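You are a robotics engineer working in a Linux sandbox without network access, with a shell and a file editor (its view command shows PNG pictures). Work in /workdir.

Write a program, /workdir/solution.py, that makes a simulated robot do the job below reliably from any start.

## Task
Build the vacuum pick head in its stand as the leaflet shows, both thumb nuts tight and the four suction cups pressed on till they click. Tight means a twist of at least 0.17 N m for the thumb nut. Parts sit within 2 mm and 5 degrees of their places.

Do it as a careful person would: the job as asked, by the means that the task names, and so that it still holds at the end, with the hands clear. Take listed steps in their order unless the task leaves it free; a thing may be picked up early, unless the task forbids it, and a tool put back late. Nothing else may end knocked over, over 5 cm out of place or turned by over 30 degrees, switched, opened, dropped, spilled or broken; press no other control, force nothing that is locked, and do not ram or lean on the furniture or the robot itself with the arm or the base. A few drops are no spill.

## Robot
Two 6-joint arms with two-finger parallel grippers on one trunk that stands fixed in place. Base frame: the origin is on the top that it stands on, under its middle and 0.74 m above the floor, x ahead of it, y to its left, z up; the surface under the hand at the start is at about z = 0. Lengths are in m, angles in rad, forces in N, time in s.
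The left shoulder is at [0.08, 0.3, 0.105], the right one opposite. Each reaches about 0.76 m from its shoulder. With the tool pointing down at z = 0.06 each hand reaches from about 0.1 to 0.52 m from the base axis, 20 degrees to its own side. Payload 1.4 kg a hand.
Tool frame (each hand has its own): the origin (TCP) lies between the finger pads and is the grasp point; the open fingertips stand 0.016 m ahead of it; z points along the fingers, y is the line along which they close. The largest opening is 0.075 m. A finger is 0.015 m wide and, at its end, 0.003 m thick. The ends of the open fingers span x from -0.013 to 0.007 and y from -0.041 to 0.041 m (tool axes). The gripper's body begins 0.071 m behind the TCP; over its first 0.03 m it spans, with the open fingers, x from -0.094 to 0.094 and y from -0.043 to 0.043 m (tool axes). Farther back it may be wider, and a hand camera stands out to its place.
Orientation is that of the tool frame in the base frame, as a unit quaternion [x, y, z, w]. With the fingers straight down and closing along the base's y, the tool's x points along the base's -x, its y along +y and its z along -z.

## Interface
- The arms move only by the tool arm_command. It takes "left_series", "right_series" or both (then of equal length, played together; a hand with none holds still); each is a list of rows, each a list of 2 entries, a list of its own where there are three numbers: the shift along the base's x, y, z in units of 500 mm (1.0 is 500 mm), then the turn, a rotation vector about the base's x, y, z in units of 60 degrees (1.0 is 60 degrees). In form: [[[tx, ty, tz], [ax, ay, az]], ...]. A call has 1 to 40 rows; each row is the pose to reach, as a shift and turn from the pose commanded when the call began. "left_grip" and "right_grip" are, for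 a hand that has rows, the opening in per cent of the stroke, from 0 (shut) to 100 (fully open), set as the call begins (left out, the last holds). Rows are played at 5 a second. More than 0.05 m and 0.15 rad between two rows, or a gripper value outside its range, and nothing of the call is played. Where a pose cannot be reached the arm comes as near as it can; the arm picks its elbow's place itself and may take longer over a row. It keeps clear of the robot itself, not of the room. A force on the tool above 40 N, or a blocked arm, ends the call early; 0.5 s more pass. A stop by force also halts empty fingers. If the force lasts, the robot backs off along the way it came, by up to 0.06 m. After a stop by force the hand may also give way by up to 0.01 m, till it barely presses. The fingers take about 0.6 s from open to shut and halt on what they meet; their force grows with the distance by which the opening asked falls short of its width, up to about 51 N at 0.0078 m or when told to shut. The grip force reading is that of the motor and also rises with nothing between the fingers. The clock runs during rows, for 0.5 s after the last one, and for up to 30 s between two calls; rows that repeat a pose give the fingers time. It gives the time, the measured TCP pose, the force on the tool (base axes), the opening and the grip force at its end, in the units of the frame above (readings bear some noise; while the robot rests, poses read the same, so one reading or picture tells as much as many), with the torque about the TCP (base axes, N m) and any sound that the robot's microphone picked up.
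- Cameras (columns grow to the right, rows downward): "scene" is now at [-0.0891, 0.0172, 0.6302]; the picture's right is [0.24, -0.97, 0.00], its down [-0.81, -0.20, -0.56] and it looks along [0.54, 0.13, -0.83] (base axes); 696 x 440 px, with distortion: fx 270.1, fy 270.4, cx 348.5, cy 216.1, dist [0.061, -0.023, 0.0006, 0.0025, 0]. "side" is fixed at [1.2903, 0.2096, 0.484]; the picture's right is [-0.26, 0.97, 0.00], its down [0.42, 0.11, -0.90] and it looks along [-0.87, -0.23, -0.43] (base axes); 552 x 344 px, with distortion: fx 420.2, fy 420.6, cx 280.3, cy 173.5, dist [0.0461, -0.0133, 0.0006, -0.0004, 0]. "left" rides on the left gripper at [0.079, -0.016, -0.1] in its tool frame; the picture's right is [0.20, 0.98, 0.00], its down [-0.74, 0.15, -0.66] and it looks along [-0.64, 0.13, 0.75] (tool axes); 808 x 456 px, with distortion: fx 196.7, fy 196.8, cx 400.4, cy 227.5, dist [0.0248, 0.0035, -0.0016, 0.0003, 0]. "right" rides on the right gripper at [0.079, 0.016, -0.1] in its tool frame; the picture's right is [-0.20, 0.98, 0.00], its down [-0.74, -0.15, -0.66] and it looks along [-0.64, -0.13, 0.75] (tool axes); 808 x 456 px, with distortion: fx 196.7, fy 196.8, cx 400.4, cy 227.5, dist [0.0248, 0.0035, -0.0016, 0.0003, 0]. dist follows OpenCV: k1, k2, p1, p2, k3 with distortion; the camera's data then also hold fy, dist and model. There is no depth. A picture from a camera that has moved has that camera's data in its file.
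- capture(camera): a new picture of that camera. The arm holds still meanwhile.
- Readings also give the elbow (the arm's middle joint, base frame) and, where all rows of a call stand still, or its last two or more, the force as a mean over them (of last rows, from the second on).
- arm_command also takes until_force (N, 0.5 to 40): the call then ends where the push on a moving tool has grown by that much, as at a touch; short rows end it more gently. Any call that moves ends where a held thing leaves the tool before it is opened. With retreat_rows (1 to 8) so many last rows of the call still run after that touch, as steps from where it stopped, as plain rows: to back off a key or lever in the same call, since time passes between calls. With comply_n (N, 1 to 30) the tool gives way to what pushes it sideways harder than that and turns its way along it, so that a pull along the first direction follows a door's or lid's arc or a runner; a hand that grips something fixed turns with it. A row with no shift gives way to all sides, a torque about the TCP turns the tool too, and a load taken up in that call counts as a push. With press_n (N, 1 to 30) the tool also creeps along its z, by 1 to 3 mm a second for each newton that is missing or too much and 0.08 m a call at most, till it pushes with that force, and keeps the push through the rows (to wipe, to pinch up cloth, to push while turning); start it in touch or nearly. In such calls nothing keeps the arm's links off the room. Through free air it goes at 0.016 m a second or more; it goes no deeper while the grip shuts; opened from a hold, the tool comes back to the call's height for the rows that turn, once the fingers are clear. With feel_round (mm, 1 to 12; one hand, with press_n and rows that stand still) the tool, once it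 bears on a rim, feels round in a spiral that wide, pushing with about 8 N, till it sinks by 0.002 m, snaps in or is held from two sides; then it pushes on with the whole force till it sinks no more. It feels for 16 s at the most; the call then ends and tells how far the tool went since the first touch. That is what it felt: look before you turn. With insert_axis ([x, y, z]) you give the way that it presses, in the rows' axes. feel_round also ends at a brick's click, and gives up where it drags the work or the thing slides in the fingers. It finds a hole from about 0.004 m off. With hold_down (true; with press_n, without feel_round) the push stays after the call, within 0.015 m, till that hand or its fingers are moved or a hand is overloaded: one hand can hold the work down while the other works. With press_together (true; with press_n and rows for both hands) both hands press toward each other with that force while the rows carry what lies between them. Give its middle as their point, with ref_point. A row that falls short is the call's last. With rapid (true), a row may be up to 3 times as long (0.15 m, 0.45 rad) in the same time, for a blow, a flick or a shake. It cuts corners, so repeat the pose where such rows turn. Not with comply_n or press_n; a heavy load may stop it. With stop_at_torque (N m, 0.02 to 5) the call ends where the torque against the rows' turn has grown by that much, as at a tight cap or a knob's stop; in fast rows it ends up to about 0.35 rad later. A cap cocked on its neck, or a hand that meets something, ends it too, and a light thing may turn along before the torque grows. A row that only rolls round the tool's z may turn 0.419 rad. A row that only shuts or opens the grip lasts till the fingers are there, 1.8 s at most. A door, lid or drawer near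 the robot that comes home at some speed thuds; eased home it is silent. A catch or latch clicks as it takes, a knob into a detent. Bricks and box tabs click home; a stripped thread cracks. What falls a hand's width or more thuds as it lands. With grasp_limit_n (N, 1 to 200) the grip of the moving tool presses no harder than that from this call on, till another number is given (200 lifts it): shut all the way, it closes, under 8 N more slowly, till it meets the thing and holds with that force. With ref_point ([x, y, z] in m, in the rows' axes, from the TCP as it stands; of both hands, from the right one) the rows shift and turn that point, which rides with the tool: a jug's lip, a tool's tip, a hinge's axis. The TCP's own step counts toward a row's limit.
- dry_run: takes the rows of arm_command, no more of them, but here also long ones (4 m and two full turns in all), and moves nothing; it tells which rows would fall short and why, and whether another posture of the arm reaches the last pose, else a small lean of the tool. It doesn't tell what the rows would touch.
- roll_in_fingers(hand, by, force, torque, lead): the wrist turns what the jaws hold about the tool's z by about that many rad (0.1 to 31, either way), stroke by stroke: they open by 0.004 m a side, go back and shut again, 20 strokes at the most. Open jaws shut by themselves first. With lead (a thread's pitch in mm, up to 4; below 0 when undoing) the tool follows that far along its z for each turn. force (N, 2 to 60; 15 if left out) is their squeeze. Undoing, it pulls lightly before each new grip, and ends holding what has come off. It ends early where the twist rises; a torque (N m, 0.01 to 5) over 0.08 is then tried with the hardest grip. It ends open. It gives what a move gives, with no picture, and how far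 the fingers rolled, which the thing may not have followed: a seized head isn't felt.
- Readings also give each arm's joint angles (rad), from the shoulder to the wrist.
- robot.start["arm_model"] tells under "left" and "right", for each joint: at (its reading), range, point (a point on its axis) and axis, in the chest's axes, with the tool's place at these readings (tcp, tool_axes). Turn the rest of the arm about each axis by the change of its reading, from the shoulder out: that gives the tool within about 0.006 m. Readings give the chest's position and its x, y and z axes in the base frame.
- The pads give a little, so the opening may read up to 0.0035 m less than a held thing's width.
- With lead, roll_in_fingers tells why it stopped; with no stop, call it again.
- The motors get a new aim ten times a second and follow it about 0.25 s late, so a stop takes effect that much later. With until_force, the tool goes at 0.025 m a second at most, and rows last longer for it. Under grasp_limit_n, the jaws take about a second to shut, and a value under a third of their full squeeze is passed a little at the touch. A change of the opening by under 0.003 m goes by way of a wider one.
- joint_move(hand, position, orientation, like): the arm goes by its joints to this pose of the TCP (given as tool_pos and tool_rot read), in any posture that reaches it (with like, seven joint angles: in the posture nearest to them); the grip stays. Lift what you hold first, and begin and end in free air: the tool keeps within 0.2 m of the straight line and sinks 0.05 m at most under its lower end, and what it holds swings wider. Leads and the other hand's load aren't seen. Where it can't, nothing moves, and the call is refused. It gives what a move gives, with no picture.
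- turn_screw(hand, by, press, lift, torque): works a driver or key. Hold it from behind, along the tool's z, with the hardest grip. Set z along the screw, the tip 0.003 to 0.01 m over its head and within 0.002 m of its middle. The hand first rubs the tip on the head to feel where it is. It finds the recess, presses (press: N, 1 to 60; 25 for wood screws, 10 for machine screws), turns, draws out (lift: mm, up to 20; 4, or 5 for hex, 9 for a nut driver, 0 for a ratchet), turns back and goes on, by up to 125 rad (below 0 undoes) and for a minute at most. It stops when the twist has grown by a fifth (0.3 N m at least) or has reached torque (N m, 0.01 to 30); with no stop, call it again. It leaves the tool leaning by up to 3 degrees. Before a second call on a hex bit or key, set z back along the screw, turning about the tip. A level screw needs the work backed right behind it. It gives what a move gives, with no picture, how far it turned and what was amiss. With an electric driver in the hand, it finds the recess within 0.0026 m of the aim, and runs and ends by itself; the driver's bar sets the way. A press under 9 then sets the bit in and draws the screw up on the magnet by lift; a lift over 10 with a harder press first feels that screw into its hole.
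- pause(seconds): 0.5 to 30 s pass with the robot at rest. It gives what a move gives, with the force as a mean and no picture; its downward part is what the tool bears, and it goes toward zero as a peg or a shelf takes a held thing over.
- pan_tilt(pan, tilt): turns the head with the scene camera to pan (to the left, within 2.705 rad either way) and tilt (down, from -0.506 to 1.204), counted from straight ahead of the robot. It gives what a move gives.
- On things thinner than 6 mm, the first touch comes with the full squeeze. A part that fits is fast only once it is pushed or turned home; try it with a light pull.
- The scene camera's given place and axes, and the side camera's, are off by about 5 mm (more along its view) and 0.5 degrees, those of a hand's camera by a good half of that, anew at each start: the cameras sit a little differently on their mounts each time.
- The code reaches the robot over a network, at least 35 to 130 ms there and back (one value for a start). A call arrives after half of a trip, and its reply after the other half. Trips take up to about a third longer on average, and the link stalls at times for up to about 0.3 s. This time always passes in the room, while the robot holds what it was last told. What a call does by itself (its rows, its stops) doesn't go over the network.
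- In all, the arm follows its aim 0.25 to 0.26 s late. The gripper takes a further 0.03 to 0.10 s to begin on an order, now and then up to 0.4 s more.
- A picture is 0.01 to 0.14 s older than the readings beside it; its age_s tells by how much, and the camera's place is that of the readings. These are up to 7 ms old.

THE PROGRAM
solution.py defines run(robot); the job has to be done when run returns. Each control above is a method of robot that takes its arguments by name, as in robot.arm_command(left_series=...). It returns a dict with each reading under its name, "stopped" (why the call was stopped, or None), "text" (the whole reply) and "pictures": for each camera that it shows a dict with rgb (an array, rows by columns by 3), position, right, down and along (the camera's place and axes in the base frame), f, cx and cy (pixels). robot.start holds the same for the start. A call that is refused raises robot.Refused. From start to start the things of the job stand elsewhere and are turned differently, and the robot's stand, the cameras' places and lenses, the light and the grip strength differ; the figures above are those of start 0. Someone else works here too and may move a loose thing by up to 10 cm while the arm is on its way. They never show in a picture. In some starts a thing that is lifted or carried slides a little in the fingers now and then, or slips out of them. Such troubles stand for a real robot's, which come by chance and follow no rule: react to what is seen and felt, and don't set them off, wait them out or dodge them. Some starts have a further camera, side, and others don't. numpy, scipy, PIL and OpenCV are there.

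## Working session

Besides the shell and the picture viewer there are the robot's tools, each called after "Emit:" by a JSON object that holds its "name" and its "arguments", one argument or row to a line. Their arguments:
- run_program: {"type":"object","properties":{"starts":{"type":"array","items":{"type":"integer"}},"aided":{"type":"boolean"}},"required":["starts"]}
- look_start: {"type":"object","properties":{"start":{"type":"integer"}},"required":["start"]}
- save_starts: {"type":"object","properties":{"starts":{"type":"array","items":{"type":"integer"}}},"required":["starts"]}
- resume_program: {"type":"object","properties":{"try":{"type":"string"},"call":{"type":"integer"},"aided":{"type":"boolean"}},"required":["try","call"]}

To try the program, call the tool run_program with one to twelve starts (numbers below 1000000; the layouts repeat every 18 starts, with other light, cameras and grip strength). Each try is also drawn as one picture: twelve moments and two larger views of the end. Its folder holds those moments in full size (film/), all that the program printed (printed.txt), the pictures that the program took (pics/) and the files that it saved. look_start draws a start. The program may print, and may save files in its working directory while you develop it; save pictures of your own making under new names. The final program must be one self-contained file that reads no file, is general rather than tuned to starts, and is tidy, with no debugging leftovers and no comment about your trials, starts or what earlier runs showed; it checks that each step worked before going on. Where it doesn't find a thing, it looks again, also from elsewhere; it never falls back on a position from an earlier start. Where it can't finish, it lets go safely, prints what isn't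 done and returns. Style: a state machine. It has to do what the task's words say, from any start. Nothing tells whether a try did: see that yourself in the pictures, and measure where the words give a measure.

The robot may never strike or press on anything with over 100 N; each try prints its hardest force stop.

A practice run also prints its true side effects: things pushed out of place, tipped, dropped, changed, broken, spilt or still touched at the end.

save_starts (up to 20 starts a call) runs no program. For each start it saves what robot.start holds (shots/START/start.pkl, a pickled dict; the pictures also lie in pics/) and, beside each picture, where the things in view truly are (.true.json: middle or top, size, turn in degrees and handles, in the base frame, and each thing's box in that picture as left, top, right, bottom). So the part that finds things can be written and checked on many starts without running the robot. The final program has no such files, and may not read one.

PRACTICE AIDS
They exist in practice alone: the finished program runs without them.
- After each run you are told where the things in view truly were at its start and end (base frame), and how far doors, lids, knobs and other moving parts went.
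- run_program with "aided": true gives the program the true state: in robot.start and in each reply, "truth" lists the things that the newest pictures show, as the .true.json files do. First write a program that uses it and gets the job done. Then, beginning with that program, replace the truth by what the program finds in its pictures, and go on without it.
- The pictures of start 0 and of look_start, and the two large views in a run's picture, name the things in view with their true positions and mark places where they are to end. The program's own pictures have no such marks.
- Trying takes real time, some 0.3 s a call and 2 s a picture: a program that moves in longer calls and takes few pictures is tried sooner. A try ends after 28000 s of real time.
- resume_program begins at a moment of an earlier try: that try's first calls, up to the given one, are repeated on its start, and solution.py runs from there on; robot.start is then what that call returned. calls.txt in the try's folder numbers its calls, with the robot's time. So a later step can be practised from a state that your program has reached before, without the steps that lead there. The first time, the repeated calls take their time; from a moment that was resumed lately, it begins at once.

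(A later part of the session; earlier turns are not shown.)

View /workdir/runs/035_start290/film.png

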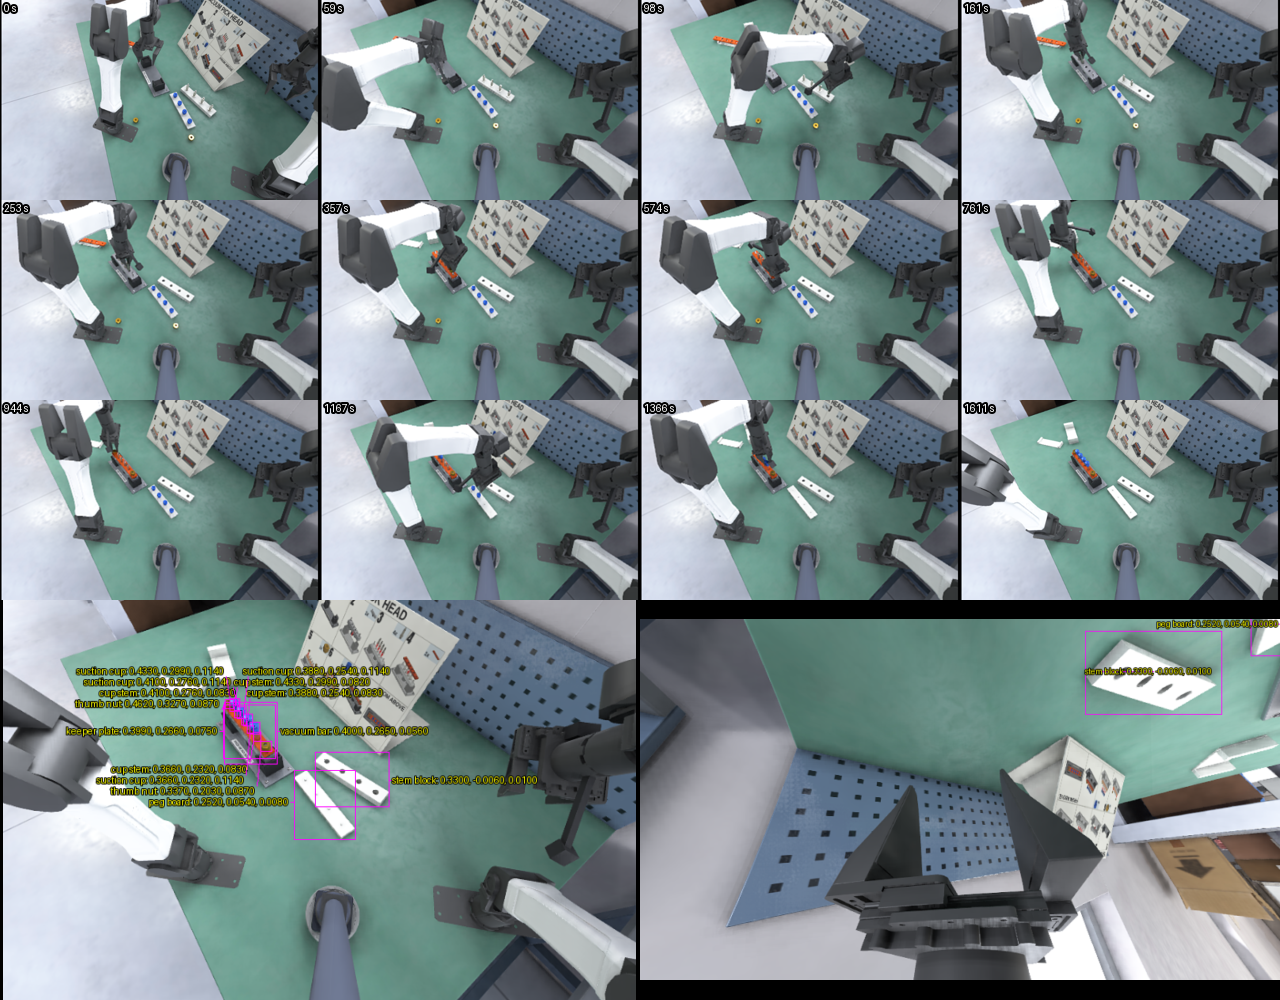

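```bash
cd /workdir; cmp solution.py dev/old/v31/final.py && echo same; grep -n "^import\|^from" solution.py; tail -5 solution.py; cat runs/035_*/printed.txt | sort | uniq -c
```

```text
same
8:from contextlib import suppress
9:from functools import lru_cache
10:from itertools import product
12:import cv2
13:import numpy as np
14:from scipy.spatial import ConvexHull
15:from scipy.spatial.distance import cdist
16:from scipy.spatial.transform import Rotation

def run(robot):
    job, state = Job(robot), "prepare"
    while state:
        state = job.step(state)
      1 Not done: 1 nut to fit, 4 cup to fit, 2 nut to tighten
      1 approach: the nut isn't where it was thought to be
      1 approach: the plate isn't where it was thought to be
     10 choose: no hand can carry the nut
      2 insert: the cup doesn't go into its seat
```

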